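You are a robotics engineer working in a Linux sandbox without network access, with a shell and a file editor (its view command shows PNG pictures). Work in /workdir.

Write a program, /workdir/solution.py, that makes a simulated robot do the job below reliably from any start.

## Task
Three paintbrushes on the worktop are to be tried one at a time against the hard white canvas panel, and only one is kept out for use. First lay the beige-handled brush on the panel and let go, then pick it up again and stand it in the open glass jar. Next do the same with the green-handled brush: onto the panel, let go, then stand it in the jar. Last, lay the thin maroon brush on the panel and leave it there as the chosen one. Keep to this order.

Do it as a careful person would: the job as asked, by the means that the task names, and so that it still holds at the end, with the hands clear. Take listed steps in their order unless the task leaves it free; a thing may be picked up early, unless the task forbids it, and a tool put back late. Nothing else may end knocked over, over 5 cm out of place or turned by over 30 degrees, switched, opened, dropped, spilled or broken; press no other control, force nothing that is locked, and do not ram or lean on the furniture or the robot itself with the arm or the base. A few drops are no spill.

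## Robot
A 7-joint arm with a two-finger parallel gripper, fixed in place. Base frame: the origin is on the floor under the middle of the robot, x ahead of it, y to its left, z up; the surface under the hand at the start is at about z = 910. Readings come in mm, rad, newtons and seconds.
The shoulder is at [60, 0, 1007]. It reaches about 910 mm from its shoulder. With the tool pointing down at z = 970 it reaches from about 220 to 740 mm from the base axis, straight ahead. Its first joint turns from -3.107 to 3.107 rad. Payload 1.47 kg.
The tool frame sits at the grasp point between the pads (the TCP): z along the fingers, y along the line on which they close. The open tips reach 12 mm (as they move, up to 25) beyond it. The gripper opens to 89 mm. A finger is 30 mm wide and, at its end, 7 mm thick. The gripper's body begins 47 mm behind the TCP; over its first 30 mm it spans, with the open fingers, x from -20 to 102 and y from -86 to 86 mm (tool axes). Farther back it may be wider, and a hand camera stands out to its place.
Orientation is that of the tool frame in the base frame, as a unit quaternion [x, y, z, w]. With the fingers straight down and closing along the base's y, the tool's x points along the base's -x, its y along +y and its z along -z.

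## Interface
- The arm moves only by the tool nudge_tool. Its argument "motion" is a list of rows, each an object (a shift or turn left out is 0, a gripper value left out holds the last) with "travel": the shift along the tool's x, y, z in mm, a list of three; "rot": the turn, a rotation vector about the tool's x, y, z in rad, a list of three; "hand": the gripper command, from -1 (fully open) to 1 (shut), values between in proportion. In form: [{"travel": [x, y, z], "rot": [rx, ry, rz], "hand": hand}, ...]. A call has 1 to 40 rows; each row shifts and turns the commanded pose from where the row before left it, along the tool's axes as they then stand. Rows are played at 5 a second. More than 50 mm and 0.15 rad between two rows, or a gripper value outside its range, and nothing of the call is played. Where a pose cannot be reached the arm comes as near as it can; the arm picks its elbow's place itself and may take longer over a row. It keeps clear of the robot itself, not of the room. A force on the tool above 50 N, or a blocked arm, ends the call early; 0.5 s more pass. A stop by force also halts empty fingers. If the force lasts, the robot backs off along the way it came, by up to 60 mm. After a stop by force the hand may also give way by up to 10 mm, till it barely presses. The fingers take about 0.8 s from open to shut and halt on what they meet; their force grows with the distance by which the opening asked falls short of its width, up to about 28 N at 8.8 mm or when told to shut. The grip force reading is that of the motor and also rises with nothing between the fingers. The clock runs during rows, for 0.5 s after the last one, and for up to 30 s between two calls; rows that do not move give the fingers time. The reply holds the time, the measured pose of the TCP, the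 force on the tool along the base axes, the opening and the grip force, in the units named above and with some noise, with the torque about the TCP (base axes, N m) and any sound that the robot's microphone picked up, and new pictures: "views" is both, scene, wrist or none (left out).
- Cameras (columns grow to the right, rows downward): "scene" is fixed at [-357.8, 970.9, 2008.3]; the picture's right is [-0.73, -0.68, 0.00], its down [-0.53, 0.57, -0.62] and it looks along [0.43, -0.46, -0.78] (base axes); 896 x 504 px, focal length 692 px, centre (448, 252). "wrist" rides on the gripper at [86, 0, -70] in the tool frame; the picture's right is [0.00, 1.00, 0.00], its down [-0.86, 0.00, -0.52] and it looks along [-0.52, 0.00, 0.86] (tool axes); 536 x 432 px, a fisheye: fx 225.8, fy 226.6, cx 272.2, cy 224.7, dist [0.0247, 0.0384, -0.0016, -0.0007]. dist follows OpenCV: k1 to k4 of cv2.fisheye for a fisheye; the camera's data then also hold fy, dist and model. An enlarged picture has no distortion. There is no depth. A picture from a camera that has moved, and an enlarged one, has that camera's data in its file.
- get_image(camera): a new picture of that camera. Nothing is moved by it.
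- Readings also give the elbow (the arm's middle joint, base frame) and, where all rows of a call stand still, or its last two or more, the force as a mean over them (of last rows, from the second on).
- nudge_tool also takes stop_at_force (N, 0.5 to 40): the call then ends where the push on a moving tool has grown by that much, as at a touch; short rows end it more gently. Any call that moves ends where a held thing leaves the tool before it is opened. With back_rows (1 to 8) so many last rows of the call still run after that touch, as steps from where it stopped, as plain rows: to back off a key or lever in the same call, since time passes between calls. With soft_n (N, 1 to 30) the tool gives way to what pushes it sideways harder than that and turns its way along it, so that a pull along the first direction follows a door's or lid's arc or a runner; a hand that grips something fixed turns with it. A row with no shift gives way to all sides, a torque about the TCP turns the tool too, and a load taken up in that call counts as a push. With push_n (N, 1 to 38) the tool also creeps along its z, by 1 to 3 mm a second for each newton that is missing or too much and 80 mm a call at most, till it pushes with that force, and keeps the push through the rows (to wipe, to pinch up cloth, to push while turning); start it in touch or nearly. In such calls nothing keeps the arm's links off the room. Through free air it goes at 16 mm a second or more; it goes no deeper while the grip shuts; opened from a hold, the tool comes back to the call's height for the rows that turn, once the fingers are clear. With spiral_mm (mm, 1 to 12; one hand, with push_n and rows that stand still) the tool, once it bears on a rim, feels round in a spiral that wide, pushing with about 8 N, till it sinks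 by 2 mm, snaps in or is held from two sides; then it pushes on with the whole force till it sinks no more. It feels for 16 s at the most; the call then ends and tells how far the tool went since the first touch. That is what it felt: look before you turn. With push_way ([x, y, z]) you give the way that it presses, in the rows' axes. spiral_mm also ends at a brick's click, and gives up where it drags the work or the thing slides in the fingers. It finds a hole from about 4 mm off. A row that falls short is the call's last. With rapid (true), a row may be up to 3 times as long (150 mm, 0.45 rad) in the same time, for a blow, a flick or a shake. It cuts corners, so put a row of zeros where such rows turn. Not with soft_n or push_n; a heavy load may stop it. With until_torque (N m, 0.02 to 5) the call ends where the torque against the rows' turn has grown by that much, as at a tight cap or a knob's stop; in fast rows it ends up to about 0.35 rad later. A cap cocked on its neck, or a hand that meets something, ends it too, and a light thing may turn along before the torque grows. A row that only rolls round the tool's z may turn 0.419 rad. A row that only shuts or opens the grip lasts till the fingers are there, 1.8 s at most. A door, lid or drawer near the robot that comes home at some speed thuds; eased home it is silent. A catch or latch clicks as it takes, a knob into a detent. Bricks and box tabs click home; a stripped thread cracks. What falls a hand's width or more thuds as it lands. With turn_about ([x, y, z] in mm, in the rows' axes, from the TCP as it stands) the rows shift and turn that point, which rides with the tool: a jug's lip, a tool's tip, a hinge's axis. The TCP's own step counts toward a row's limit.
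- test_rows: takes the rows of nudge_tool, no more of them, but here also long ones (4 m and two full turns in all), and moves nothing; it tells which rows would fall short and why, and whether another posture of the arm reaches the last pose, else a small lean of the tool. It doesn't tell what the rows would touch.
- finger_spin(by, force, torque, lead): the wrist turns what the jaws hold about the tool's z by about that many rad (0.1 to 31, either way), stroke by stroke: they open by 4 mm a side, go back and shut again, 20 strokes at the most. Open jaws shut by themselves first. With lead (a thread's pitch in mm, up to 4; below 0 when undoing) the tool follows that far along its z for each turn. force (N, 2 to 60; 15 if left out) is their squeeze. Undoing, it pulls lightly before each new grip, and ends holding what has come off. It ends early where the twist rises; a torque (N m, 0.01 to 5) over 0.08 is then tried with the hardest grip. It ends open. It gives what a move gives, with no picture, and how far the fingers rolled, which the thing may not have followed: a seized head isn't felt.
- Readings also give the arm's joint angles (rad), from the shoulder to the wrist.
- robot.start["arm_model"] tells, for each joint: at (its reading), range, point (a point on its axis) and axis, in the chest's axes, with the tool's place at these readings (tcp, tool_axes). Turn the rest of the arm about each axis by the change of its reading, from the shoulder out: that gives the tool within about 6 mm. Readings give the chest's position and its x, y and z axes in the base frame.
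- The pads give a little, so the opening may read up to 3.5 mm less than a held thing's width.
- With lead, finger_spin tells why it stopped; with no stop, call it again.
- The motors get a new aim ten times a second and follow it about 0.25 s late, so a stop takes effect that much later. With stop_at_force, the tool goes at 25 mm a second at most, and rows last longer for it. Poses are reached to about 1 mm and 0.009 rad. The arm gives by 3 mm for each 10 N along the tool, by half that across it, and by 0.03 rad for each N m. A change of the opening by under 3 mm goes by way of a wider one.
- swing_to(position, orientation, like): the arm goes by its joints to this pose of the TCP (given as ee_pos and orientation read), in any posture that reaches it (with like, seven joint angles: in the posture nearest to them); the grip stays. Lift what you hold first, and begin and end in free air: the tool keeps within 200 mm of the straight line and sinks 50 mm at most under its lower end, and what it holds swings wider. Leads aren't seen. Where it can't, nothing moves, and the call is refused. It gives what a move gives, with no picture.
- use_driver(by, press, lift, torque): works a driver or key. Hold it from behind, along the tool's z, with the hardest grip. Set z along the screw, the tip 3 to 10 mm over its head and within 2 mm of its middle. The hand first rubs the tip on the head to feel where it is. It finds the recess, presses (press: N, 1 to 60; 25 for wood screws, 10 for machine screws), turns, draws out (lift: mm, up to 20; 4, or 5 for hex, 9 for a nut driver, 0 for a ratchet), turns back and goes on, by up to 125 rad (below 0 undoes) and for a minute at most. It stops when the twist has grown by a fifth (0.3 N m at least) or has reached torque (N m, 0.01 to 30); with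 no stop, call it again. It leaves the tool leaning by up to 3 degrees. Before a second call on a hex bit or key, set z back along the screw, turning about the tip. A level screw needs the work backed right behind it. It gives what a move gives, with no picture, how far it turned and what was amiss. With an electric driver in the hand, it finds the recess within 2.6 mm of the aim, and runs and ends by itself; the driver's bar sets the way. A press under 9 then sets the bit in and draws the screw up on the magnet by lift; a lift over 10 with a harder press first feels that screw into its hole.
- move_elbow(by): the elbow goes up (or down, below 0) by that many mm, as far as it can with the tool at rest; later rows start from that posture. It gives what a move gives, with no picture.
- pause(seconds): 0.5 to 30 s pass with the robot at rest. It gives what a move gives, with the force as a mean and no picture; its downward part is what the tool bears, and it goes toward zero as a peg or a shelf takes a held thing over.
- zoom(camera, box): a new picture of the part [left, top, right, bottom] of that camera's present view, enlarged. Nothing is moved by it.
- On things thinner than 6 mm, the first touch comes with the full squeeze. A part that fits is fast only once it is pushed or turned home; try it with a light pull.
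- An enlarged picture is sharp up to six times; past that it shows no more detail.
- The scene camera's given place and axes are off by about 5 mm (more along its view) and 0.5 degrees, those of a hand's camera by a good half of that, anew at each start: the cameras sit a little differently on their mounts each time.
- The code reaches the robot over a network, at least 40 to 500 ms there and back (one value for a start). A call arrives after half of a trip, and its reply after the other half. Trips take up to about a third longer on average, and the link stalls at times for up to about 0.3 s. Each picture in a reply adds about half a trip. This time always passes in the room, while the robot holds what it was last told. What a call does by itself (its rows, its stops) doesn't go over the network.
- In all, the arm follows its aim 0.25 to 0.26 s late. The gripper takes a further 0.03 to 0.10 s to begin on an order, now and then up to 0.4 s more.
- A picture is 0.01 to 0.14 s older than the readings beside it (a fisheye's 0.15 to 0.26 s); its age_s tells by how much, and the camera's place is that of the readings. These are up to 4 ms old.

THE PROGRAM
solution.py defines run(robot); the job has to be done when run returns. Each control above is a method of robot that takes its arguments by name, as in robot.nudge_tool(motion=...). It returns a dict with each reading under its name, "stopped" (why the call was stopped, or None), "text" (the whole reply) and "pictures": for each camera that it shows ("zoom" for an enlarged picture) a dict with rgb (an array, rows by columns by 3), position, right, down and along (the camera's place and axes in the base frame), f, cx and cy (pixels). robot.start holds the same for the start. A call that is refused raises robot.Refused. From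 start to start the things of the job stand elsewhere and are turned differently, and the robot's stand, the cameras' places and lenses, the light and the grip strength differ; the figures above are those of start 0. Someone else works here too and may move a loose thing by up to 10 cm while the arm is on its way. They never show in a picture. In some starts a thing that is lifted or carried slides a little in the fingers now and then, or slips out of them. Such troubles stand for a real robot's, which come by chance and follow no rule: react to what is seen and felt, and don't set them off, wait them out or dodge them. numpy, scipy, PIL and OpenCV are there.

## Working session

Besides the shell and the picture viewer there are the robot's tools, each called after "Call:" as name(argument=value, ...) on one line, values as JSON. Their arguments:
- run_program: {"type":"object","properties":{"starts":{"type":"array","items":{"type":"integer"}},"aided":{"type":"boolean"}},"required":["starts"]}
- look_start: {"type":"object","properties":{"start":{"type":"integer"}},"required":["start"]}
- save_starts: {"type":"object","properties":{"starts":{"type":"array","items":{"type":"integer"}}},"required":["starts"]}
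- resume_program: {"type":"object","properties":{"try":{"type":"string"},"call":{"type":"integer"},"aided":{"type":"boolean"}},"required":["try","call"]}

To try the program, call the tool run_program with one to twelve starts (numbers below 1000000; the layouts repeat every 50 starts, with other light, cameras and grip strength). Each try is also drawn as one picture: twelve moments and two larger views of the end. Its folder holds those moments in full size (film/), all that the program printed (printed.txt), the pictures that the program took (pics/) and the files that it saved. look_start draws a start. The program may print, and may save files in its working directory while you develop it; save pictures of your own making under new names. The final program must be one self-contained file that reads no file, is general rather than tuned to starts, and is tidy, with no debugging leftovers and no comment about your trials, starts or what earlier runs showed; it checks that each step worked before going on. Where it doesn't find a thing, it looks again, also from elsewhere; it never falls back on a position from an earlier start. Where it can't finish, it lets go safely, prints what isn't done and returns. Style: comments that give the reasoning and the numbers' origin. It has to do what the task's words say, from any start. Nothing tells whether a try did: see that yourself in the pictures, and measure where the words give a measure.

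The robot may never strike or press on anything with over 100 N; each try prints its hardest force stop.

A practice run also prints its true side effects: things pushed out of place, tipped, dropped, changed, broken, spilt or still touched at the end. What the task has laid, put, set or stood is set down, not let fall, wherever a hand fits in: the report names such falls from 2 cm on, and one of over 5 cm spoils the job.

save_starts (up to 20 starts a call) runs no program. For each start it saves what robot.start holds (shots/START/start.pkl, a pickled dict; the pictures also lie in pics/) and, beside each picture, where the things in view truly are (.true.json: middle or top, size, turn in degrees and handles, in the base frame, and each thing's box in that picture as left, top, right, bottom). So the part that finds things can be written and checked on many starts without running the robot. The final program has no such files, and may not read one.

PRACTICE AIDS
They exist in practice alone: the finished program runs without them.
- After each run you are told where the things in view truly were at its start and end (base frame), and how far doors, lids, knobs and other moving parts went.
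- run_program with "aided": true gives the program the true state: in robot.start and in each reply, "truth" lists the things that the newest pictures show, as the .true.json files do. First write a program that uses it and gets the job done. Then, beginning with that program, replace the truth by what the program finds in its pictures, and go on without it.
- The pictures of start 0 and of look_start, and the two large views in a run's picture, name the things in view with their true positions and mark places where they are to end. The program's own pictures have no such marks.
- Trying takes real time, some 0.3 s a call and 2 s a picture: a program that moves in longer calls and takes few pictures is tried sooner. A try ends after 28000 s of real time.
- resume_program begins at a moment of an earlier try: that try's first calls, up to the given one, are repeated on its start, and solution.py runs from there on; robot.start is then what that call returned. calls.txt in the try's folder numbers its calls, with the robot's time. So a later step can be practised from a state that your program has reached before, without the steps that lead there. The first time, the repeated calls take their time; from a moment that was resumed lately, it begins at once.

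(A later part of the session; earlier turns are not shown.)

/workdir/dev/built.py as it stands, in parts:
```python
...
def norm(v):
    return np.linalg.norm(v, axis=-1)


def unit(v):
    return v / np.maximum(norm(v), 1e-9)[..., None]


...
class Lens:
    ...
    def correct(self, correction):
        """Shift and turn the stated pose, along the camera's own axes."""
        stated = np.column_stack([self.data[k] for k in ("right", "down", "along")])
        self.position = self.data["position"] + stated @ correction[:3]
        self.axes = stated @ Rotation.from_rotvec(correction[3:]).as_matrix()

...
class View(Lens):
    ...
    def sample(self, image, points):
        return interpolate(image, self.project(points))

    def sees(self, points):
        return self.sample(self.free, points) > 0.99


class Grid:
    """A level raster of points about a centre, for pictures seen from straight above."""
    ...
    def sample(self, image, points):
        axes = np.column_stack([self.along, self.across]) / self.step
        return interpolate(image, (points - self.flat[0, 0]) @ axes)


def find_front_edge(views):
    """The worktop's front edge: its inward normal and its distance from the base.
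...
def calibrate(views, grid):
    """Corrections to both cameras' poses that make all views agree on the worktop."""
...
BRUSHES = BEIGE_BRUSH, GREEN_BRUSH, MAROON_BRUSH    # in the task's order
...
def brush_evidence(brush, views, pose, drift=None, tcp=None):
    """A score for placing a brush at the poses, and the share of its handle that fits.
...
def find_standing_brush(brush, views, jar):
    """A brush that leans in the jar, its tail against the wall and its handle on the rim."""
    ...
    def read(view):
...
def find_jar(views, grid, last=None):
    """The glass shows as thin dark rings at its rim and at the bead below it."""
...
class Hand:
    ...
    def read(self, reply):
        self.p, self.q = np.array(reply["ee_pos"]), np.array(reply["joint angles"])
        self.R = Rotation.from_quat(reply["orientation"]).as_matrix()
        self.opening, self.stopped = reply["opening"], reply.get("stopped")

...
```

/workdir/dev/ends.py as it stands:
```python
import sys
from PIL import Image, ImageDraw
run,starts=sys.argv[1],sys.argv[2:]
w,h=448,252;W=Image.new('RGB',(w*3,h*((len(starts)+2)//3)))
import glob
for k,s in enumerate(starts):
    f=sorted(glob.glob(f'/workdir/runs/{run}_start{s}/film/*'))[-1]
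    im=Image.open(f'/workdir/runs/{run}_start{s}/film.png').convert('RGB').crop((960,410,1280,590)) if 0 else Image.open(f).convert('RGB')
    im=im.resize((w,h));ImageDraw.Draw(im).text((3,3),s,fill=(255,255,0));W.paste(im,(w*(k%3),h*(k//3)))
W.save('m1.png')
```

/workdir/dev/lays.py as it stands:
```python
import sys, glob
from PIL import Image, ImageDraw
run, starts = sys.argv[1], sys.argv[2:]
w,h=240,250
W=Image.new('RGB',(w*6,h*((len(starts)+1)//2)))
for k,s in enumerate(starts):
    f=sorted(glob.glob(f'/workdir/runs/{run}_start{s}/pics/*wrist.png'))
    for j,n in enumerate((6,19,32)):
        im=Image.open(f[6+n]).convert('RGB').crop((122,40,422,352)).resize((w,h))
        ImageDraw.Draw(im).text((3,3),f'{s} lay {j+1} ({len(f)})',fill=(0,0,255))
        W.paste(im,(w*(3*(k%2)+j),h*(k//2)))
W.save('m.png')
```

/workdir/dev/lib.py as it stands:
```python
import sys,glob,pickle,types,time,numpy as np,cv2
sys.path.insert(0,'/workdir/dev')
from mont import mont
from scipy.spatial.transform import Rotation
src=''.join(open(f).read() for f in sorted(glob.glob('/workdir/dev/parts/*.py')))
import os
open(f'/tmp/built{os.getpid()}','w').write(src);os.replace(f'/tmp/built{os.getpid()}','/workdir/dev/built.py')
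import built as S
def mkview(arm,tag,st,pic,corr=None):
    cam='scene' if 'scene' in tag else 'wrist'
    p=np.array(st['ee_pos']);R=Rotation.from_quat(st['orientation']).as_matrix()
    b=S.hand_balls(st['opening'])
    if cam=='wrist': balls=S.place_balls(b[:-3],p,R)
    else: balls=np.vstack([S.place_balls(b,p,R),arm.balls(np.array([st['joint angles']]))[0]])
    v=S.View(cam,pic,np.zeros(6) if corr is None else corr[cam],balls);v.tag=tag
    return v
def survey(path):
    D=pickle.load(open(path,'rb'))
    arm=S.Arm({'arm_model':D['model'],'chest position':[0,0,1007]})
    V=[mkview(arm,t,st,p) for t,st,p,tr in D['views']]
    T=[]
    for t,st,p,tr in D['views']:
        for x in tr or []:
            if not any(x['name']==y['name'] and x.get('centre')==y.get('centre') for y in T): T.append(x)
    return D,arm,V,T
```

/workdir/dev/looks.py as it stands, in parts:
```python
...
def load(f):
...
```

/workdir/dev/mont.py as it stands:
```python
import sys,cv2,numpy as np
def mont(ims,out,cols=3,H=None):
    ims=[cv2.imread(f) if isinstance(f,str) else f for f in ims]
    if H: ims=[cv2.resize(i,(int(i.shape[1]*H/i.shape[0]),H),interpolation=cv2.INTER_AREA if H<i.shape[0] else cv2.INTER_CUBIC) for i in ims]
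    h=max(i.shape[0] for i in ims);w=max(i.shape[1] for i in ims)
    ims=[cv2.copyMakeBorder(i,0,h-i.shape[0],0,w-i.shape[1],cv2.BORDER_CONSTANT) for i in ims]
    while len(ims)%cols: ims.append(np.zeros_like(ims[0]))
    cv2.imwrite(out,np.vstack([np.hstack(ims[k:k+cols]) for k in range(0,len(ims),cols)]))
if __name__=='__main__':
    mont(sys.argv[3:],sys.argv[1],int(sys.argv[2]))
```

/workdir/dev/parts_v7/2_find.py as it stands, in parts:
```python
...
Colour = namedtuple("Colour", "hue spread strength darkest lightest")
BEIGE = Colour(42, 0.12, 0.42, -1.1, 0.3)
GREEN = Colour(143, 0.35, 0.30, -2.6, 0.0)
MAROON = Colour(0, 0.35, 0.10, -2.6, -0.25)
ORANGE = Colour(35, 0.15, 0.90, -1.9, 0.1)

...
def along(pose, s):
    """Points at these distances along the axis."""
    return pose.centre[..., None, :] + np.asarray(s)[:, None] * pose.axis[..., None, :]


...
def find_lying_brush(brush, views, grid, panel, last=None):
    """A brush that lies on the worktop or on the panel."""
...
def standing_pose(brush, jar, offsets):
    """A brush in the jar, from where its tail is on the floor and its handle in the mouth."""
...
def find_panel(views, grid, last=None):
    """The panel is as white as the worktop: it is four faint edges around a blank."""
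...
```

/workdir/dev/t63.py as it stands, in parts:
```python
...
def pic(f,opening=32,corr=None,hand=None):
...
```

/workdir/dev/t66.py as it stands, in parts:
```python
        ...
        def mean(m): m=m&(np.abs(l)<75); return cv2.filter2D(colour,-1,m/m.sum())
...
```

```bash
cd /workdir/dev; cat > t76.py <<'E'
from t63 import *
def surv(files,corr=None,op=89,hand=None):
    V=[]
    for f in files:
        v=pic(f,op,corr,hand);hand=v.hand or hand;V.append(v)
    return V
for r in ('038_start276','028_start246'):
    A=sorted(glob.glob(f'/workdir/runs/{r}/pics/*.png'),key=lambda f:int(os.path.basename(f).split('_')[0]))
    first=[pic(f,89) for f in A[:2]];A=A[2:]
    groups=[]
    for f in A:
        if f.endswith('wrist.png'): groups.append([])
        groups[-1].append(f)
    print(r,''.join(str(len(g)) for g in groups),open(f'/workdir/runs/{r}/printed.txt').read())
    three=[g for g in groups[6:] if len(g)==3]
    inward,dist=S.find_front_edge(first)
    al=np.cross(S.UP,inward);grid=S.Grid(inward*(dist+290)+S.TOP*S.UP,al,(640,330),1.5)
    V=surv(A[:18]);corr=S.calibrate([v for v in V if not v.fisheye],grid)
    for v in V: v.correct(corr[v.camera])
    jar,_=S.find_jar(V,grid);out={'survey':(V,jar)}
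    for k in (3,7,8): out[k]=(surv(three[k],corr,32),jar)
    for n,k in enumerate(range(9,len(three),6)): out[f's{n}']=(surv(sum(three[k:k+6],[]),corr),jar)
    for W,_ in out.values():
        for v in W: v.matches={};v.shade=v.shade.astype(np.float16);v.free=v.free.astype(np.float16)
    pickle.dump(out,open(f'/tmp/stand/{r}.pkl','wb'))
E
python t76.py
cat > t77.py <<'E'
from lib import *
files=sorted(glob.glob('/tmp/stand/0*.pkl'))[int(sys.argv[1])::2]
def pale(b,k,sp): return b._replace(colour=b.colour._replace(strength=b.colour.strength*k,spread=b.colour.spread*sp))
res=[]
for f in files:
    D=pickle.load(open(f,'rb'));r=f[11:-4]
    for key,(V,jar) in D.items():
        for v in V: v.shade=v.shade.astype(np.float32);v.free=v.free.astype(np.float32)
        for b in S.BRUSHES:
            pos=(b==S.BEIGE_BRUSH and key!='survey') or (b==S.GREEN_BRUSH and key not in('survey',3))
            if b==S.MAROON_BRUSH and len(V)<6: continue
            for name,bb in (('now',b),('pale',pale(b,.5,1.5))):
                pose,sc=S.find_standing_brush(bb,V,jar)
                per=[S.brush_evidence(bb,[v],pose) for v in V]
                res.append(dict(run=r,key=key,brush=b.name[:5],pos=pos,var=name,share=sc,pose=pose,per=np.array(per),
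                    broad=[S.norm(np.cross(pose.axis,S.unit(pose.centre-v.position))) for v in V]))
pickle.dump(res,open(f'/tmp/res{sys.argv[1]}.pkl','wb'))
E
export OMP_NUM_THREADS=1 OPENBLAS_NUM_THREADS=1; (timeout 550 python t77.py 0 & timeout 550 python t77.py 1; wait)
```

```text
038_start276 333333222222222333322222222233332222223333333333333333333 Setback: the green brush isn't seen in the jar
Setback: can't find the green brush
Not done: the green brush is still to be stood in the jar

028_start246 333333222222222333322222222233332222223333333 Setback: the green brush isn't seen in the jar
Done: two brushes stand in the jar, the maroon one lies on the panel.
```

```bash
cd /workdir/dev; md5sum ../solution.py; ls -la /tmp/res?.pkl; cat > t78.py <<'E'
from lib import *
res=sum((pickle.load(open(f'/tmp/res{k}.pkl','rb')) for k in (0,1)),[])
def top(r,frac):
    s=np.sort(r['per'][:,1])[::-1];return 3*s[:max(1,int(round(len(s)*frac)))].mean()
for label,fn in (('share',lambda r:r['share']),('top third',lambda r:top(r,1/3)),('top 2/3',lambda r:top(r,2/3))):
  print('==',label)
  for b in('beige','green','maroo'):
    for var in('now','pale'):
        for kind in('look','survey'):
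            R=[r for r in res if r['brush']==b and r['var']==var and (len(r['per'])>5)==(kind=='survey')]
            P=np.sort([fn(r) for r in R if r['pos']]);N=np.sort([fn(r) for r in R if not r['pos']])
            if len(R): print(b,var,kind,'pos',len(P),P[:6].round(2),'med %.2f'%np.median(P) if len(P) else '','neg',len(N),N[-5:].round(2))
E
python t78.py
```

```text
4feed6c7cc6c2d91ad7a4c355273146e  ../solution.py
-rw-r--r-- 1 agent agent 203757 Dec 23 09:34 /tmp/res0.pkl
-rw-r--r-- 1 agent agent 215185 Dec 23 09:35 /tmp/res1.pkl
== share
beige now look pos 135 [0.79 1.13 1.16 1.21 1.22 1.26] med 1.87 neg 0 []
beige now survey pos 4 [1.33 1.48 1.6  1.84] med 1.54 neg 45 [0.03 0.04 0.06 0.07 0.25]
beige pale look pos 135 [0.84 1.06 1.12 1.13 1.18 1.19] med 1.85 neg 0 []
beige pale survey pos 4 [1.38 1.45 1.57 1.77] med 1.51 neg 45 [0.06 0.09 0.1  0.15 0.17]
green now look pos 90 [0.1  0.2  0.29 0.56 0.57 0.59] med 1.44 neg 45 [0.   0.05 0.09 0.1  0.26]
green now survey pos 4 [0.24 0.26 0.3  0.59] med 0.28 neg 45 [0.   0.   0.04 0.05 0.08]
green pale look pos 90 [0.62 0.62 0.73 0.81 0.88 0.95] med 1.70 neg 45 [0.01 0.02 0.18 0.24 0.32]
green pale survey pos 4 [0.79 0.8  0.95 1.08] med 0.87 neg 45 [0.01 0.02 0.07 0.09 0.11]
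maroo now survey pos 0 []  neg 49 [0.05 0.06 0.07 0.1  0.24]
maroo pale survey pos 0 []  neg 49 [0.02 0.04 0.06 0.11 0.11]
== top third
beige now look pos 135 [1.27 1.32 1.4  1.43 1.45 1.47] med 1.87 neg 0 []
beige now survey pos 4 [1.34 1.45 1.63 1.87] med 1.54 neg 45 [0.06 0.12 0.16 0.18 0.35]
beige pale look pos 135 [1.29 1.37 1.44 1.44 1.47 1.48] med 1.93 neg 0 []
beige pale survey pos 4 [1.33 1.44 1.58 1.85] med 1.51 neg 45 [0.25 0.28 0.33 0.4  0.4 ]
green now look pos 90 [0.33 0.48 0.67 0.83 1.05 1.12] med 1.54 neg 45 [0.01 0.11 0.14 0.14 0.35]
green now survey pos 4 [0.3  0.3  0.33 0.8 ] med 0.32 neg 45 [0.   0.   0.08 0.09 0.24]
green pale look pos 90 [0.67 1.07 1.13 1.15 1.23 1.34] med 1.75 neg 45 [0.04 0.04 0.2  0.36 0.45]
green pale survey pos 4 [0.88 0.91 0.98 1.28] med 0.94 neg 45 [0.01 0.04 0.11 0.24 0.32]
maroo now survey pos 0 []  neg 49 [0.21 0.21 0.22 0.24 0.51]
maroo pale survey pos 0 []  neg 49 [0.19 0.25 0.3  0.31 0.32]
== top 2/3
beige now look pos 135 [1.18 1.29 1.33 1.37 1.39 1.44] med 1.82 neg 0 []
beige now survey pos 4 [0.83 0.96 1.08 1.72] med 1.02 neg 45 [0.03 0.06 0.08 0.09 0.18]
beige pale look pos 135 [1.28 1.36 1.41 1.42 1.43 1.44] med 1.86 neg 0 []
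beige pale survey pos 4 [0.88 0.95 1.07 1.69] med 1.01 neg 45 [0.12 0.15 0.16 0.2  0.2 ]
green now look pos 90 [0.16 0.27 0.37 0.6  0.74 0.79] med 1.49 neg 45 [0.01 0.07 0.1  0.13 0.35]
green now survey pos 4 [0.16 0.17 0.18 0.56] med 0.18 neg 45 [0.   0.   0.04 0.04 0.12]
green pale look pos 90 [0.66 0.76 0.77 0.89 1.04 1.06] med 1.72 neg 45 [0.02 0.02 0.19 0.33 0.43]
green pale survey pos 4 [0.51 0.53 0.57 1.02] med 0.55 neg 45 [0.01 0.02 0.05 0.12 0.16]
maroo now survey pos 0 []  neg 49 [0.1  0.11 0.11 0.12 0.29]
maroo pale survey pos 0 []  neg 49 [0.12 0.13 0.16 0.16 0.16]
```

```bash
cd /workdir/dev; cat > t79.py <<'E'
from lib import *
res=sum((pickle.load(open(f'/tmp/res{k}.pkl','rb')) for k in (0,1)),[])
I={(r['run'],r['key'],r['brush'],r['var']):r for r in res}
for b in('beige','green'):
    d=[]
    for (run,key,br,var),r in I.items():
        if br==b and var=='now' and r['pos']:
            o=I[run,key,br,'pale'];d.append((S.norm(S.along(r['pose'],[120])-S.along(o['pose'],[120]))[0],run,key,r['share'],o['share']))
    d.sort(reverse=True);print(b,'median %.1f'%np.median([x[0] for x in d]));[print('  %.0f %s %s %.2f %.2f'%x) for x in d[:6]]
    # steadiness: the same brush in the last two looks
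    for var in('now','pale'):
        e=[S.norm(S.along(I[run,7,b,var]['pose'],[120])-S.along(I[run,8,b,var]['pose'],[120]))[0] for run in {k[0] for k in I}]
        print('  steadiness',var,np.percentile(e,(50,75,90,100)).round(1))
for run in('038_start276','028_start246'):
    D=pickle.load(open(f'/tmp/stand/{run}.pkl','rb'))
    for key,(V,jar) in D.items():
        if str(key)[0]=='s' and key!='survey':
            for v in V: v.shade=v.shade.astype(np.float32);v.free=v.free.astype(np.float32)
            inward,dist=S.find_front_edge(V[:3]);grid=S.Grid(inward*(dist+290)+S.TOP*S.UP,np.cross(S.UP,inward),(640,330),1.5)
            panel,_=S.find_panel(V,grid)
            print(run,key,[round(float(S.find_lying_brush(b,V,grid,panel)[1]),2) for b in S.BRUSHES])
E
python t79.py; grep -n "find_standing_brush" -A14 parts/2_find.py
```

```text
beige median 2.1
  148 038_start279 7 1.42 1.73
  136 026_start221 8 1.58 1.32
  128 028_start243 3 1.95 1.85
  121 025_start211 8 1.40 1.66
  99 027_start232 7 1.72 1.38
  92 027_start235 7 1.53 1.18
  steadiness now [ 4.3  6.8 13.1 86.3]
  steadiness pale [  4.8   8.2  54.  139.4]
green median 1.4
  84 027_start237 7 1.62 1.70
  10 038_start273 8 2.12 2.28
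  7 038_start275 8 2.25 2.36
  7 027_start232 8 0.95 1.38
  6 028_start247 8 1.72 1.92
  6 027_start235 8 1.56 1.84
  steadiness now [ 4.1  6.4 10.6 67.9]
  steadiness pale [ 3.9  6.  11.7 80.6]
038_start276 s0 [0.08, 0.04, 0.7]
038_start276 s1 [0.1, 0.09, 0.71]
038_start276 s2 [0.2, 0.01, 0.66]
028_start246 s0 [0.2, 0.13, 0.83]
248:def find_standing_brush(brush, views, jar):
249-    """A brush that leans in the jar, its tail against the wall and its handle on the rim."""
250-    def evidence(x):
251-        return brush_evidence(brush, views, standing_pose(brush, jar, x))
252-
253-    a, b = combinations(*[np.radians(np.arange(0, 360, 10))] * 2)
254-    guesses = np.hstack([29 * heading(a)[:, :2], 18 * heading(b)[:, :2]])
255-    best = climb(lambda x: evidence(x)[0], guesses, (4, 4, 2, 2))
256-    # Half of the handle is behind glass, which washes its colour out.
257-    return standing_pose(brush, jar, best), 3 * evidence(best)[1]
258-
259-
260-def fit_propped_brush(brush, views, guesses):
261-    """The best pose near the guesses that is too steep to lie and too flat to stand."""
262-    def pose_of(x):
```

```bash
cd /workdir/dev; python - <<'E'
f='parts/2_find.py';s=open(f).read()
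s=s.replace('''GREEN = Colour(143, 0.35, 0.30, -2.6, 0.0)
''','''GREEN = Colour(143, 0.35, 0.30, -2.6, 0.0)
PALE_GREEN = Colour(143, 0.52, 0.15, -2.6, 0.0)
''')
old='''    """A brush that leans in the jar, its tail against the wall and its handle on the rim."""
    def evidence(x):
'''
new='''    """A brush that leans in the jar, its tail against the wall and its handle on the rim."""
    # Seen from above, steeply along it, the dark green keeps only half of its chroma.
    if brush.colour == GREEN:
        brush = brush._replace(colour=PALE_GREEN)

    def evidence(x):
'''
assert old in s;s=s.replace(old,new)
old='''    # Half of the handle is behind glass, which washes its colour out.
    return standing_pose(brush, jar, best), 3 * evidence(best)[1]
'''
new='''    # Half of the handle is behind glass, which washes its colour out.
    return standing_pose(brush, jar, best), 2 * evidence(best)[1]
'''
assert old in s;s=s.replace(old,new)
open(f,'w').write(s)
E
./build.sh final; md5sum ../solution.py; rm -rf parts_v8; cp -r parts parts_v8
cat > t80.py <<'E'
from lib import *
for run in('038_start276','028_start246','038_start270'):
    D=pickle.load(open(f'/tmp/stand/{run}.pkl','rb'))
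    for key,(V,jar) in D.items():
        for v in V: v.shade=v.shade.astype(np.float32);v.free=v.free.astype(np.float32)
        print(run,key,[round(float(S.find_standing_brush(b,V,jar)[1]),2) for b in S.BRUSHES])
E
python t80.py
```

```text
1778 ../solution.py
c51a405dd0de7e01f4b5b3c9840022ca  ../solution.py
038_start276 survey [-0.0, 0.0, -0.03]
038_start276 3 [1.27, 0.0, 0.08]
038_start276 7 [0.98, 0.83, -0.01]
038_start276 8 [1.14, 0.4, 0.06]
038_start276 s0 [0.99, 0.53, -0.01]
038_start276 s1 [1.06, 0.53, -0.02]
038_start276 s2 [0.89, 0.63, 0.02]
028_start246 survey [0.04, 0.0, -0.08]
028_start246 3 [1.68, 0.0, -0.02]
028_start246 7 [1.44, 1.23, -0.04]
028_start246 8 [1.55, 0.4, 0.29]
028_start246 s0 [1.23, 0.72, -0.0]
038_start270 survey [0.0, 0.0, 0.03]
038_start270 3 [1.12, 0.0, 0.06]
038_start270 7 [1.14, 1.33, 0.05]
038_start270 8 [1.27, 1.28, 0.02]
```

Call:
run_program(starts=[326,296,280,281,282,283,284,285,286,287])

```text
start 326: the program ran to its end; ended at 512 s after 274 calls; force stops 0; side effects: none; picture: runs/039_start326/film.png
truly, at the start (base frame, mm): flat paintbrush middle [367.0, 426.0, 917.0], turned 110.0 degrees; small canvas panel middle [409.0, 62.0, 912.0], turned 179.0 degrees; brush jar top [566.0, 439.0, 914.0], turned 6.0 degrees; flat paintbrush middle [461.0, 320.0, 917.0], turned 90.0 degrees; short maroon paintbrush middle [512.0, 52.0, 914.0], turned 84.0 degrees; glass jar middle [566.0, 439.0, 961.0], turned 6.0 degrees
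truly, at the end (base frame, mm): flat paintbrush middle [575.0, 459.0, 1023.0], turned 63.0 degrees; small canvas panel middle [404.0, 66.0, 912.0], turned -180.0 degrees; brush jar top [566.0, 439.0, 914.0], turned 6.0 degrees; flat paintbrush middle [565.0, 417.0, 1025.0], turned -115.0 degrees; short maroon paintbrush middle [402.0, 68.0, 918.0], turned 55.0 degrees; glass jar middle [566.0, 439.0, 961.0], turned 6.0 degrees; water mister trigger middle [798.0, 250.0, 1090.0], turned to -0.0 degrees (shut 0.0, open 20.0); water mister middle [768.0, 245.0, 1022.0], turned -170.0 degrees; mixing cup middle [719.0, 95.0, 936.0], turned 90.0 degrees
truly, parts that move: water mister trigger turns from 0 (shut) to 20 (open) degrees: -0 at the start, -0 to -0 on the way, -0 at the end; green paint pump head slides from 0 (shut) to 20 (open) mm: -0 at the start, -0 to -0 on the way, -0 at the end; top sink unit drawer slides from 0 (shut) to 475 (open) mm: 0 at the start, 0 to 0 on the way, 0 at the end; tap spout turns from 0 (shut) to 60 (open) degrees: 0 at the start, 0 to 0 on the way, 0 at the end; tap lever turns from 0 (shut) to 40 (open) degrees: -0 at the start, -0 to -0 on the way, -0 at the end
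Done: two brushes stand in the jar, the maroon one lies on the panel.

start 296: the program ran to its end; ended at 451 s after 274 calls; force stops 0; side effects: none; picture: runs/039_start296/film.png
truly, at the start (base frame, mm): flat paintbrush middle [438.0, 246.0, 917.0], turned 79.0 degrees; small canvas panel middle [491.0, -68.0, 912.0], turned -92.0 degrees; brush jar top [706.0, 136.0, 914.0], turned 101.0 degrees; flat paintbrush middle [570.0, 283.0, 917.0], turned 77.0 degrees; short maroon paintbrush middle [690.0, -96.0, 914.0], turned 105.0 degrees; glass jar middle [706.0, 136.0, 961.0], turned 101.0 degrees; rubber stamp middle [478.0, -275.0, 949.0], turned -90.0 degrees
truly, at the end (base frame, mm): flat paintbrush middle [706.0, 158.0, 1023.0], turned 88.0 degrees; small canvas panel middle [488.0, -62.0, 912.0], turned -92.0 degrees; flat paintbrush middle [706.0, 114.0, 1025.0], turned -116.0 degrees; short maroon paintbrush middle [485.0, -63.0, 918.0], turned 34.0 degrees; glass jar middle [706.0, 136.0, 961.0], turned 101.0 degrees; water mister trigger middle [848.0, 150.0, 1090.0], turned to -0.0 degrees (shut 0.0, open 20.0); water mister middle [818.0, 145.0, 1022.0], turned -170.0 degrees; rubber stamp middle [478.0, -275.0, 949.0], turned -90.0 degrees; ink pad middle [608.0, -270.0, 918.0], turned -90.0 degrees; green paint pump head middle [815.0, -235.0, 1095.0], slid to -0.0 (shut 0.0, open 20.0); mixing cup middle [836.0, -5.0, 936.0], turned 90.0 degrees
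truly, parts that move: water mister trigger turns from 0 (shut) to 20 (open) degrees: -0 at the start, -0 to -0 on the way, -0 at the end; tap spout turns from 0 (shut) to 60 (open) degrees: 0 at the start, 0 to 0 on the way, 0 at the end; green paint pump head slides from 0 (shut) to 20 (open) mm: -0 at the start, -0 to -0 on the way, -0 at the end
Done: two brushes stand in the jar, the maroon one lies on the panel.

start 280: the program ran to its end; ended at 421 s after 274 calls; force stops 0; side effects: none; picture: runs/039_start280/film.png
truly, at the start (base frame, mm): flat paintbrush middle [85.0, 467.0, 917.0], turned 135.0 degrees; small canvas panel middle [308.0, 293.0, 912.0], turned -135.0 degrees; brush jar top [341.0, 624.0, 914.0], turned -121.0 degrees; flat paintbrush middle [150.0, 593.0, 917.0], turned 117.0 degrees; short maroon paintbrush middle [360.0, 465.0, 914.0], turned 121.0 degrees; glass jar middle [341.0, 624.0, 961.0], turned -121.0 degrees
truly, at the end (base frame, mm): flat paintbrush middle [339.0, 645.0, 1023.0], turned 91.0 degrees; small canvas panel middle [313.0, 294.0, 912.0], turned -135.0 degrees; brush jar top [341.0, 624.0, 914.0], turned -121.0 degrees; flat paintbrush middle [352.0, 643.0, 1025.0], turned 84.0 degrees; short maroon paintbrush middle [312.0, 291.0, 918.0], turned 99.0 degrees; glass jar middle [341.0, 624.0, 961.0], turned -121.0 degrees; mixing cup middle [490.0, 554.0, 936.0], turned 135.0 degrees; green paint pump head middle [638.0, 376.0, 1095.0], slid to -0.0 (shut 0.0, open 20.0); water mister trigger middle [458.0, 741.0, 1090.0], turned to -0.0 degrees (shut 0.0, open 20.0); water mister middle [441.0, 716.0, 1022.0], turned -125.0 degrees; rubber stamp middle [497.0, 179.0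, 949.0], turned -45.0 degrees; ink pad middle [585.0, 274.0, 918.0], turned -45.0 degrees; mixing cup middle [601.0, 516.0, 936.0], turned 135.0 degrees; green paint pump middle [653.0, 391.0, 988.0], turned -45.0 degrees
truly, parts that move: water mister trigger turns from 0 (shut) to 20 (open) degrees: -0 at the start, -0 to -0 on the way, -0 at the end; green paint pump head slides from 0 (shut) to 20 (open) mm: -0 at the start, -0 to -0 on the way, -0 at the end
Done: two brushes stand in the jar, the maroon one lies on the panel.

start 281: the program ran to its end; ended at 502 s after 276 calls; force stops 0; side effects: none; picture: runs/039_start281/film.png
truly, at the start (base frame, mm): flat paintbrush middle [97.0, 446.0, 917.0], turned 104.0 degrees; small canvas panel middle [384.0, 316.0, 912.0], turned -128.0 degrees; brush jar top [293.0, 704.0, 914.0], turned 144.0 degrees; flat paintbrush middle [193.0, 576.0, 917.0], turned 157.0 degrees; short maroon paintbrush middle [506.0, 448.0, 914.0], turned -96.0 degrees; glass jar middle [293.0, 704.0, 961.0], turned 144.0 degrees; water mister middle [405.0, 681.0, 1022.0], turned -125.0 degrees
truly, at the end (base frame, mm): flat paintbrush middle [315.0, 704.0, 1023.0], turned 9.0 degrees; small canvas panel middle [384.0, 321.0, 912.0], turned -128.0 degrees; brush jar top [293.0, 704.0, 914.0], turned 144.0 degrees; flat paintbrush middle [278.0, 688.0, 1024.0], turned -112.0 degrees; short maroon paintbrush middle [383.0, 323.0, 918.0], turned -74.0 degrees; water mister trigger middle [423.0, 706.0, 1090.0], turned to -0.0 degrees (shut 0.0, open 20.0); water mister middle [405.0, 681.0, 1022.0], turned -125.0 degrees; glass jar middle [293.0, 704.0, 961.0], turned 144.0 degrees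; rubber stamp middle [462.0, 144.0, 949.0], turned -45.0 degrees; top sink unit drawer middle [395.0, 418.0, 787.0], slid to 0.0 (shut 0.0, open 475.0)
truly, parts that move: water mister trigger turns from 0 (shut) to 20 (open) degrees: -0 at the start, -0 to -0 on the way, -0 at the end; green paint pump head slides from 0 (shut) to 20 (open) mm: -0 at the start, -0 to -0 on the way, -0 at the end; top sink unit drawer slides from 0 (shut) to 475 (open) mm: 0 at the start, 0 to 0 on the way, 0 at the end
Done: two brushes stand in the jar, the maroon one lies on the panel.

start 282: the program ran to its end; ended at 428 s after 275 calls; force stops 0; side effects: none; picture: runs/039_start282/film.png
truly, at the start (base frame, mm): flat paintbrush middle [435.0, 319.0, 917.0], turned 92.0 degrees; small canvas panel middle [471.0, 51.0, 912.0], turned -97.0 degrees; brush jar top [728.0, 447.0, 914.0], turned -4.0 degrees; flat paintbrush middle [619.0, 409.0, 917.0], turned 99.0 degrees; short maroon paintbrush middle [709.0, 72.0, 914.0], turned -15.0 degrees
truly, at the end (base frame, mm): flat paintbrush middle [747.0, 436.0, 1024.0], turned -38.0 degrees; small canvas panel middle [472.0, 51.0, 912.0], turned -97.0 degrees; brush jar top [728.0, 447.0, 914.0], turned -4.0 degrees; flat paintbrush middle [738.0, 428.0, 1024.0], turned -45.0 degrees; short maroon paintbrush middle [469.0, 52.0, 918.0], turned -42.0 degrees; water mister trigger middle [848.0, 251.0, 1090.0], turned to -0.0 degrees (shut 0.0, open 20.0); water mister middle [818.0, 245.0, 1022.0], turned -170.0 degrees; glass jar middle [728.0, 447.0, 961.0], turned -4.0 degrees
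truly, parts that move: water mister trigger turns from 0 (shut) to 20 (open) degrees: -0 at the start, -0 to -0 on the way, -0 at the end; green paint pump head slides from 0 (shut) to 20 (open) mm: -0 at the start, -0 to -0 on the way, -0 at the end; tap spout turns from 0 (shut) to 60 (open) degrees: 0 at the start, 0 to 0 on the way, 0 at the end; tap lever turns from 0 (shut) to 40 (open) degrees: -0 at the start, -0 to -0 on the way, -0 at the end
Done: two brushes stand in the jar, the maroon one lies on the panel.

start 283: the program ran to its end; ended at 634 s after 370 calls; force stops 0; side effects: none; picture: runs/039_start283/film.png
truly, at the start (base frame, mm): flat paintbrush middle [487.0, -51.0, 917.0], turned -75.0 degrees; small canvas panel middle [344.0, -262.0, 912.0], turned -153.0 degrees; brush jar top [723.0, -453.0, 914.0], turned 153.0 degrees; flat paintbrush middle [597.0, -144.0, 917.0], turned 45.0 degrees; short maroon paintbrush middle [422.0, -430.0, 914.0], turned 25.0 degrees; rubber stamp middle [143.0, -391.0, 949.0], turned -135.0 degrees; water mister middle [681.0, -335.0, 1022.0], turned 145.0 degrees; water mister trigger middle [706.0, -352.0, 1090.0], turned to -0.0 degrees (shut 0.0, open 20.0); ink pad middle [239.0, -479.0, 918.0], turned -135.0 degrees; top sink unit drawer middle [418.0, -324.0, 787.0], slid to 0.0 (shut 0.0, open 475.0)
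truly, at the end (base frame, mm): flat paintbrush middle [745.0, -452.0, 1023.0], turned 3.0 degrees; small canvas panel middle [346.0, -264.0, 912.0], turned -153.0 degrees; brush jar top [723.0, -453.0, 914.0], turned 153.0 degrees; flat paintbrush middle [703.0, -460.0, 1025.0], turned 171.0 degrees; short maroon paintbrush middle [345.0, -267.0, 918.0], turned 81.0 degrees; rubber stamp middle [143.0, -391.0, 949.0], turned -135.0 degrees; ink pad middle [239.0, -479.0, 918.0], turned -135.0 degrees; green paint pump head middle [442.0, -634.0, 1095.0], slid to -0.0 (shut 0.0, open 20.0)
truly, parts that move: water mister trigger turns from 0 (shut) to 20 (open) degrees: -0 at the start, -0 to -0 on the way, -0 at the end; top sink unit drawer slides from 0 (shut) to 475 (open) mm: 0 at the start, 0 to 0 on the way, 0 at the end; green paint pump head slides from 0 (shut) to 20 (open) mm: -0 at the start, -0 to -0 on the way, -0 at the end; second sink unit drawer slides from 0 (shut) to 475 (open) mm: 0 at the start, 0 to 0 on the way, 0 at the end
Setback: the green brush isn't seen in the jar
Done: two brushes stand in the jar, the maroon one lies on the panel.

start 284: the program ran to its end; ended at 394 s after 273 calls; force stops 0; side effects: none; picture: runs/039_start284/film.png
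truly, at the start (base frame, mm): flat paintbrush middle [46.0, 462.0, 917.0], turned 142.0 degrees; small canvas panel middle [277.0, 356.0, 912.0], turned 107.0 degrees; flat paintbrush middle [146.0, 562.0, 917.0], turned 113.0 degrees; short maroon paintbrush middle [362.0, 499.0, 914.0], turned 133.0 degrees; rubber stamp middle [391.0, 144.0, 949.0], turned -45.0 degrees; ink pad middle [479.0, 239.0, 918.0], turned -45.0 degrees; green paint pump head middle [631.0, 440.0, 1095.0], slid to -0.0 (shut 0.0, open 20.0); top sink unit drawer middle [324.0, 418.0, 787.0], slid to 0.0 (shut 0.0, open 475.0); green paint pump middle [646.0, 455.0, 988.0], turned -45.0 degrees
truly, at the end (base frame, mm): flat paintbrush middle [128.0, 775.0, 1023.0], turned 126.0 degrees; small canvas panel middle [279.0, 361.0, 912.0], turned 107.0 degrees; brush jar top [138.0, 756.0, 914.0], turned 6.0 degrees; flat paintbrush middle [118.0, 766.0, 1024.0], turned 133.0 degrees; short maroon paintbrush middle [282.0, 358.0, 918.0], turned 161.0 degrees; water mister trigger middle [352.0, 706.0, 1090.0], turned to -0.0 degrees (shut 0.0, open 20.0); water mister middle [334.0, 681.0, 1022.0], turned -125.0 degrees; glass jar middle [138.0, 756.0, 961.0], turned 6.0 degrees
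truly, parts that move: green paint pump head slides from 0 (shut) to 20 (open) mm: -0 at the start, -0 to -0 on the way, -0 at the end; top sink unit drawer slides from 0 (shut) to 475 (open) mm: 0 at the start, 0 to 0 on the way, 0 at the end; water mister trigger turns from 0 (shut) to 20 (open) degrees: -0 at the start, -0 to -0 on the way, -0 at the end; second sink unit drawer slides from 0 (shut) to 475 (open) mm: 0 at the start, 0 to 0 on the way, 0 at the end; tap spout turns from 0 (shut) to 60 (open) degrees: 0 at the start, 0 to 0 on the way, 0 at the end; tap lever turns from 0 (shut) to 40 (open) degrees: -0 at the start, -0 to -0 on the way, -0 at the end
Done: two brushes stand in the jar, the maroon one lies on the panel.

start 285: the program ran to its end; ended at 370 s after 275 calls; force stops 0; side effects: none; picture: runs/039_start285/film.png
truly, at the start (base frame, mm): flat paintbrush middle [14.0, 561.0, 917.0], turned 155.0 degrees; small canvas panel middle [252.0, 325.0, 912.0], turned 107.0 degrees; brush jar top [136.0, 700.0, 914.0], turned 45.0 degrees; flat paintbrush middle [77.0, 628.0, 917.0], turned 133.0 degrees; short maroon paintbrush middle [321.0, 517.0, 914.0], turned 136.0 degrees; glass jar middle [136.0, 700.0, 961.0], turned 45.0 degrees
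truly, at the end (base frame, mm): flat paintbrush middle [118.0, 713.0, 1023.0], turned 139.0 degrees; small canvas panel middle [256.0, 330.0, 912.0], turned 106.0 degrees; brush jar top [136.0, 700.0, 914.0], turned 45.0 degrees; flat paintbrush middle [154.0, 688.0, 1024.0], turned -57.0 degrees; short maroon paintbrush middle [253.0, 331.0, 918.0], turned 161.0 degrees; glass jar middle [136.0, 700.0, 961.0], turned 45.0 degrees; water mister trigger middle [352.0, 706.0, 1090.0], turned to -0.0 degrees (shut 0.0, open 20.0); water mister middle [334.0, 681.0, 1022.0], turned -125.0 degrees
truly, parts that move: water mister trigger turns from 0 (shut) to 20 (open) degrees: -0 at the start, -0 to -0 on the way, -0 at the end; green paint pump head slides from 0 (shut) to 20 (open) mm: -0 at the start, -0 to -0 on the way, -0 at the end; tap spout turns from 0 (shut) to 60 (open) degrees: 0 at the start, 0 to 0 on the way, 0 at the end; tap lever turns from 0 (shut) to 40 (open) degrees: -0 at the start, -0 to -0 on the way, -0 at the end
Done: two brushes stand in the jar, the maroon one lies on the panel.

start 286: the program ran to its end; ended at 429 s after 275 calls; force stops 0; side effects: none; picture: runs/039_start286/film.png
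truly, at the start (base frame, mm): flat paintbrush middle [80.0, 506.0, 917.0], turned -177.0 degrees; small canvas panel middle [404.0, 346.0, 912.0], turned 167.0 degrees; brush jar top [147.0, 757.0, 914.0], turned 97.0 degrees; flat paintbrush middle [194.0, 576.0, 917.0], turned 135.0 degrees; short maroon paintbrush middle [446.0, 498.0, 914.0], turned 130.0 degrees
truly, at the end (base frame, mm): flat paintbrush middle [134.0, 774.0, 1023.0], turned 137.0 degrees; small canvas panel middle [401.0, 346.0, 912.0], turned 168.0 degrees; brush jar top [147.0, 757.0, 914.0], turned 97.0 degrees; flat paintbrush middle [126.0, 764.0, 1024.0], turned 144.0 degrees; short maroon paintbrush middle [401.0, 347.0, 918.0], turned 114.0 degrees; water mister trigger middle [423.0, 706.0, 1090.0], turned to -0.0 degrees (shut 0.0, open 20.0); water mister middle [405.0, 681.0, 1022.0], turned -125.0 degrees; glass jar middle [147.0, 757.0, 961.0], turned 97.0 degrees
truly, parts that move: water mister trigger turns from 0 (shut) to 20 (open) degrees: -0 at the start, -0 to -0 on the way, -0 at the end; green paint pump head slides from 0 (shut) to 20 (open) mm: -0 at the start, -0 to -0 on the way, -0 at the end; top sink unit drawer slides from 0 (shut) to 475 (open) mm: 0 at the start, 0 to 0 on the way, 0 at the end; second sink unit drawer slides from 0 (shut) to 475 (open) mm: 0 at the start, 0 to 0 on the way, 0 at the end; third sink unit drawer slides from 0 (shut) to 475 (open) mm: 0 at the start, 0 to 0 on the way, 0 at the end; tap spout turns from 0 (shut) to 60 (open) degrees: 0 at the start, 0 to 0 on the way, 0 at the end; tap lever turns from 0 (shut) to 40 (open) degrees: -0 at the start, -0 to -0 on the way, -0 at the end
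Done: two brushes stand in the jar, the maroon one lies on the panel.

start 287: the program ran to its end; ended at 404 s after 273 calls; force stops 0; side effects: none; picture: runs/039_start287/film.png
truly, at the start (base frame, mm): flat paintbrush middle [52.0, 433.0, 917.0], turned 135.0 degrees; small canvas panel middle [274.0, 260.0, 912.0], turned -135.0 degrees; brush jar top [194.0, 742.0, 914.0], turned 25.0 degrees; flat paintbrush middle [116.0, 543.0, 917.0], turned 121.0 degrees; short maroon paintbrush middle [322.0, 400.0, 914.0], turned 159.0 degrees; rubber stamp middle [462.0, 144.0, 949.0], turned -45.0 degrees; green paint pump head middle [604.0, 343.0, 1095.0], slid to -0.0 (shut 0.0, open 20.0); ink pad middle [550.0, 239.0, 918.0], turned -45.0 degrees; mixing cup middle [457.0, 520.0, 936.0], turned 135.0 degrees; green paint pump middle [619.0, 358.0, 988.0], turned -45.0 degrees
truly, at the end (base frame, mm): flat paintbrush middle [178.0, 756.0, 1023.0], turned 134.0 degrees; small canvas panel middle [274.0, 260.0, 912.0], turned -135.0 degrees; brush jar top [194.0, 742.0, 914.0], turned 25.0 degrees; flat paintbrush middle [194.0, 720.0, 1025.0], turned -117.0 degrees; short maroon paintbrush middle [276.0, 261.0, 918.0], turned 101.0 degrees; water mister trigger middle [423.0, 706.0, 1090.0], turned to -0.0 degrees (shut 0.0, open 20.0); water mister middle [405.0, 681.0, 1022.0], turned -125.0 degrees; glass jar middle [194.0, 742.0, 961.0], turned 25.0 degrees; mixing cup middle [457.0, 520.0, 936.0], turned 135.0 degrees
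truly, parts that move: green paint pump head slides from 0 (shut) to 20 (open) mm: -0 at the start, -0 to -0 on the way, -0 at the end; water mister trigger turns from 0 (shut) to 20 (open) degrees: -0 at the start, -0 to -0 on the way, -0 at the end; tap spout turns from 0 (shut) to 60 (open) degrees: 0 at the start, 0 to 0 on the way, 0 at the end; tap lever turns from 0 (shut) to 40 (open) degrees: -0 at the start, -0 to -0 on the way, -0 at the end
Done: two brushes stand in the jar, the maroon one lies on the panel.
```

```bash
cd /workdir/dev; md5sum ../solution.py; python lays.py 039 326 296 280 281 282 283 284 285 286 287; python ends.py 039 326 296 280 281 282 283 284 285 286 287; ls ../runs/039_start283/pics | grep png | tail -45 | tr '\n' ' '
```

```text
c51a405dd0de7e01f4b5b3c9840022ca  ../solution.py
337_wrist.png 338_zoom.png 339_zoom.png 343_wrist.png 344_zoom.png 345_zoom.png 348_wrist.png 349_zoom.png 350_zoom.png 354_wrist.png 355_zoom.png 356_zoom.png 359_wrist.png 360_zoom.png 361_zoom.png 364_wrist.png 365_zoom.png 366_zoom.png 369_wrist.png 370_zoom.png 371_zoom.png 374_wrist.png 375_zoom.png 376_zoom.png 379_wrist.png 380_zoom.png 381_zoom.png 386_wrist.png 387_zoom.png 388_zoom.png 391_wrist.png 392_zoom.png 393_zoom.png 396_wrist.png 397_zoom.png 398_zoom.png 401_wrist.png 402_zoom.png 403_zoom.png 406_wrist.png 407_zoom.png 408_zoom.png 411_wrist.png 412_zoom.png 413_zoom.png 
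```

View /workdir/dev/m.png

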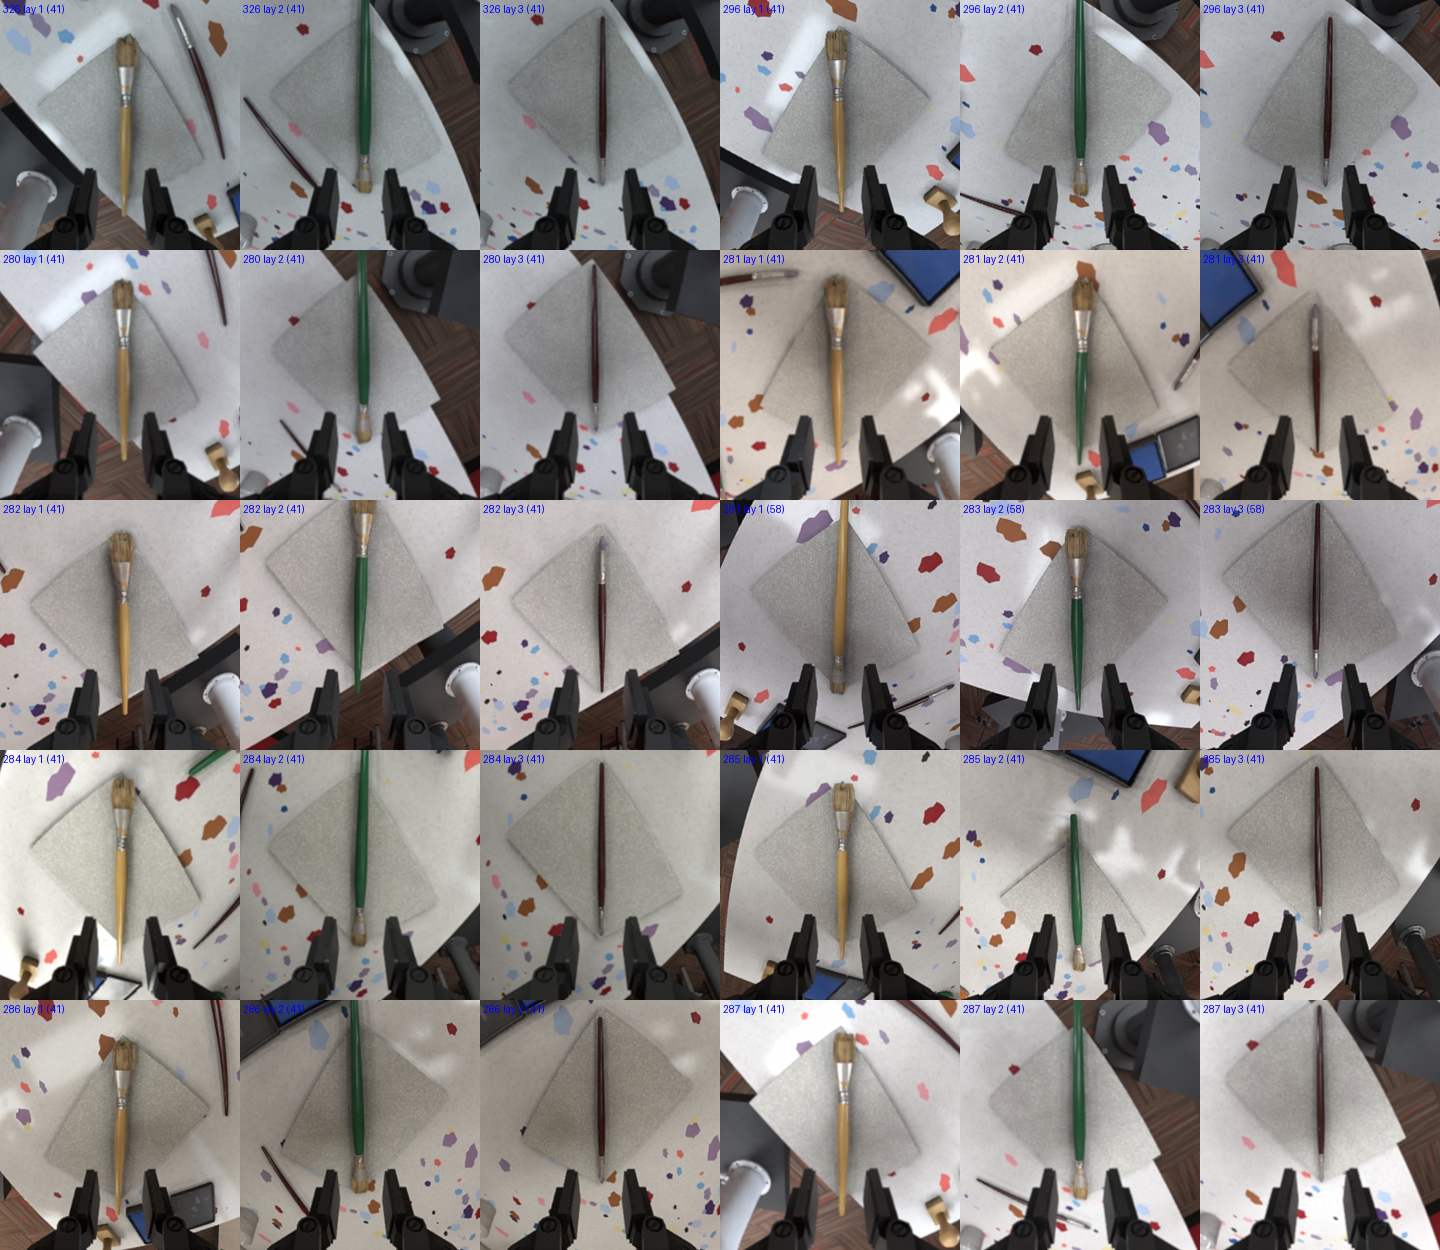

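View /workdir/dev/m1.png

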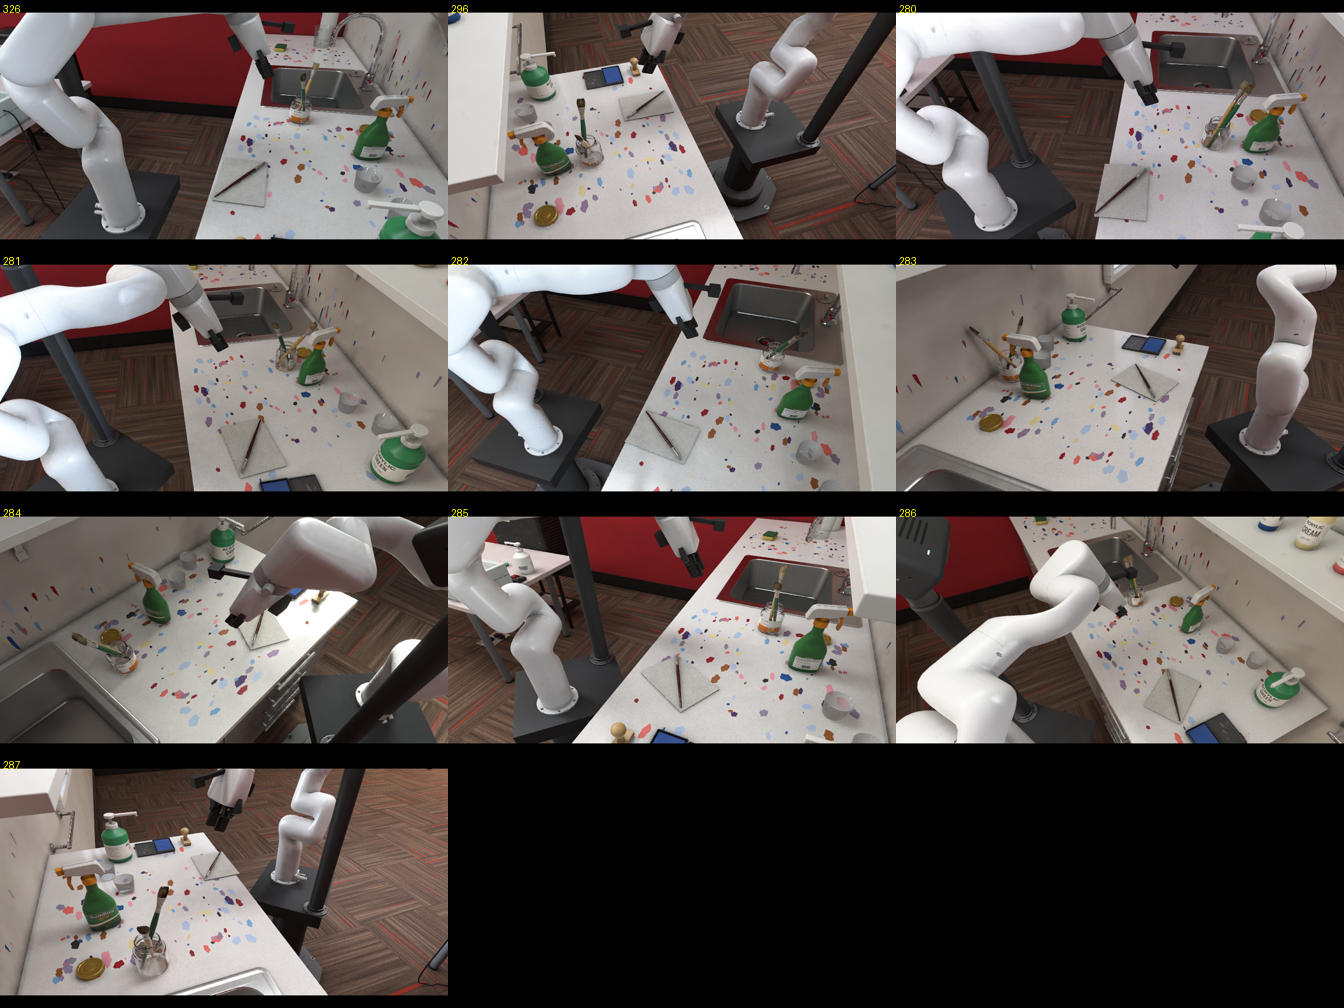

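```bash
cd /workdir/dev; cat > t81.py <<'E'
from t63 import *
def surv(files,corr=None,op=89,hand=None):
    V=[]
    for f in files:
        v=pic(f,op,corr,hand);hand=v.hand or hand;V.append(v)
    return V
r='039_start283'
A=sorted(glob.glob(f'/workdir/runs/{r}/pics/*.png'),key=lambda f:int(os.path.basename(f).split('_')[0]))
first=[pic(f,89) for f in A[:2]];A=A[2:]
groups=[]
for f in A:
    if f.endswith('wrist.png'): groups.append([])
    groups[-1].append(f)
print(''.join(str(len(g)) for g in groups))
three=[g for g in groups[6:] if len(g)==3]
inward,dist=S.find_front_edge(first)
al=np.cross(S.UP,inward);grid=S.Grid(inward*(dist+290)+S.TOP*S.UP,al,(640,330),1.5)
V=surv(A[:18]);corr=S.calibrate([v for v in V if not v.fisheye],grid)
for v in V: v.correct(corr[v.camera])
jar=np.array([723,-453,910.]);out={'survey':(V,jar)}
n0=len(three)-18
for k in (n0-2,n0-1): out[k]=(surv(three[k],corr,32),jar)
for n,k in enumerate(range(n0,len(three),6)): out[f's{n}']=(surv(sum(three[k:k+6],[]),corr),jar)
ims=[]
for key,(W,_) in out.items():
    j,js=S.find_jar(W,grid,jar)
    res=[S.find_standing_brush(b,W,j) for b in S.BRUSHES[:2]]
    print(key,j.round(),'%.2f'%js,[(p.centre.round(),round(float(s),2)) for p,s in res])
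    if key in(n0-1,'s0'):
        for v in W:
            if v.fisheye and key=='s0' or not v.sees(jar+120*S.UP): continue
            right=v.axes[:,0];down=v.axes[:,1]
            pts=jar+120*S.UP+np.arange(-150,150,1.)[:,None,None]*down+np.arange(-130,130,1.)[None,:,None]*right
            ims.append(v.sample(v.data['rgb'],pts)[...,::-1].astype(np.uint8))
for W,_ in out.values():
    for v in W: v.matches={};v.shade=v.shade.astype(np.float16);v.free=v.free.astype(np.float16)
pickle.dump(out,open(f'/tmp/s283.pkl','wb'))
mont(ims,'m.png',5,300)
E
python t81.py
```

```text
333333222222222333322222222233332222222333333333333333333
survey [ 724. -451.  910.] 0.36 [(array([ 709., -457., 1034.]), 0.05), (array([ 747., -459., 1024.]), 0.0)]
6 [ 717. -451.  910.] 0.17 [(array([ 743., -451., 1023.]), 1.57), (array([ 706., -462., 1027.]), 1.23)]
7 [ 721. -455.  910.] 0.21 [(array([ 743., -451., 1023.]), 1.62), (array([ 699., -460., 1024.]), 1.04)]
s0 [ 721. -455.  910.] 0.26 [(array([ 742., -450., 1023.]), 1.02), (array([ 700., -458., 1025.]), 0.23)]
s1 [ 721. -455.  910.] 0.25 [(array([ 742., -451., 1022.]), 1.0), (array([ 702., -460., 1023.]), 0.19)]
s2 [ 724. -451.  910.] 0.25 [(array([ 743., -450., 1023.]), 0.96), (array([ 702., -460., 1023.]), 0.31)]
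```

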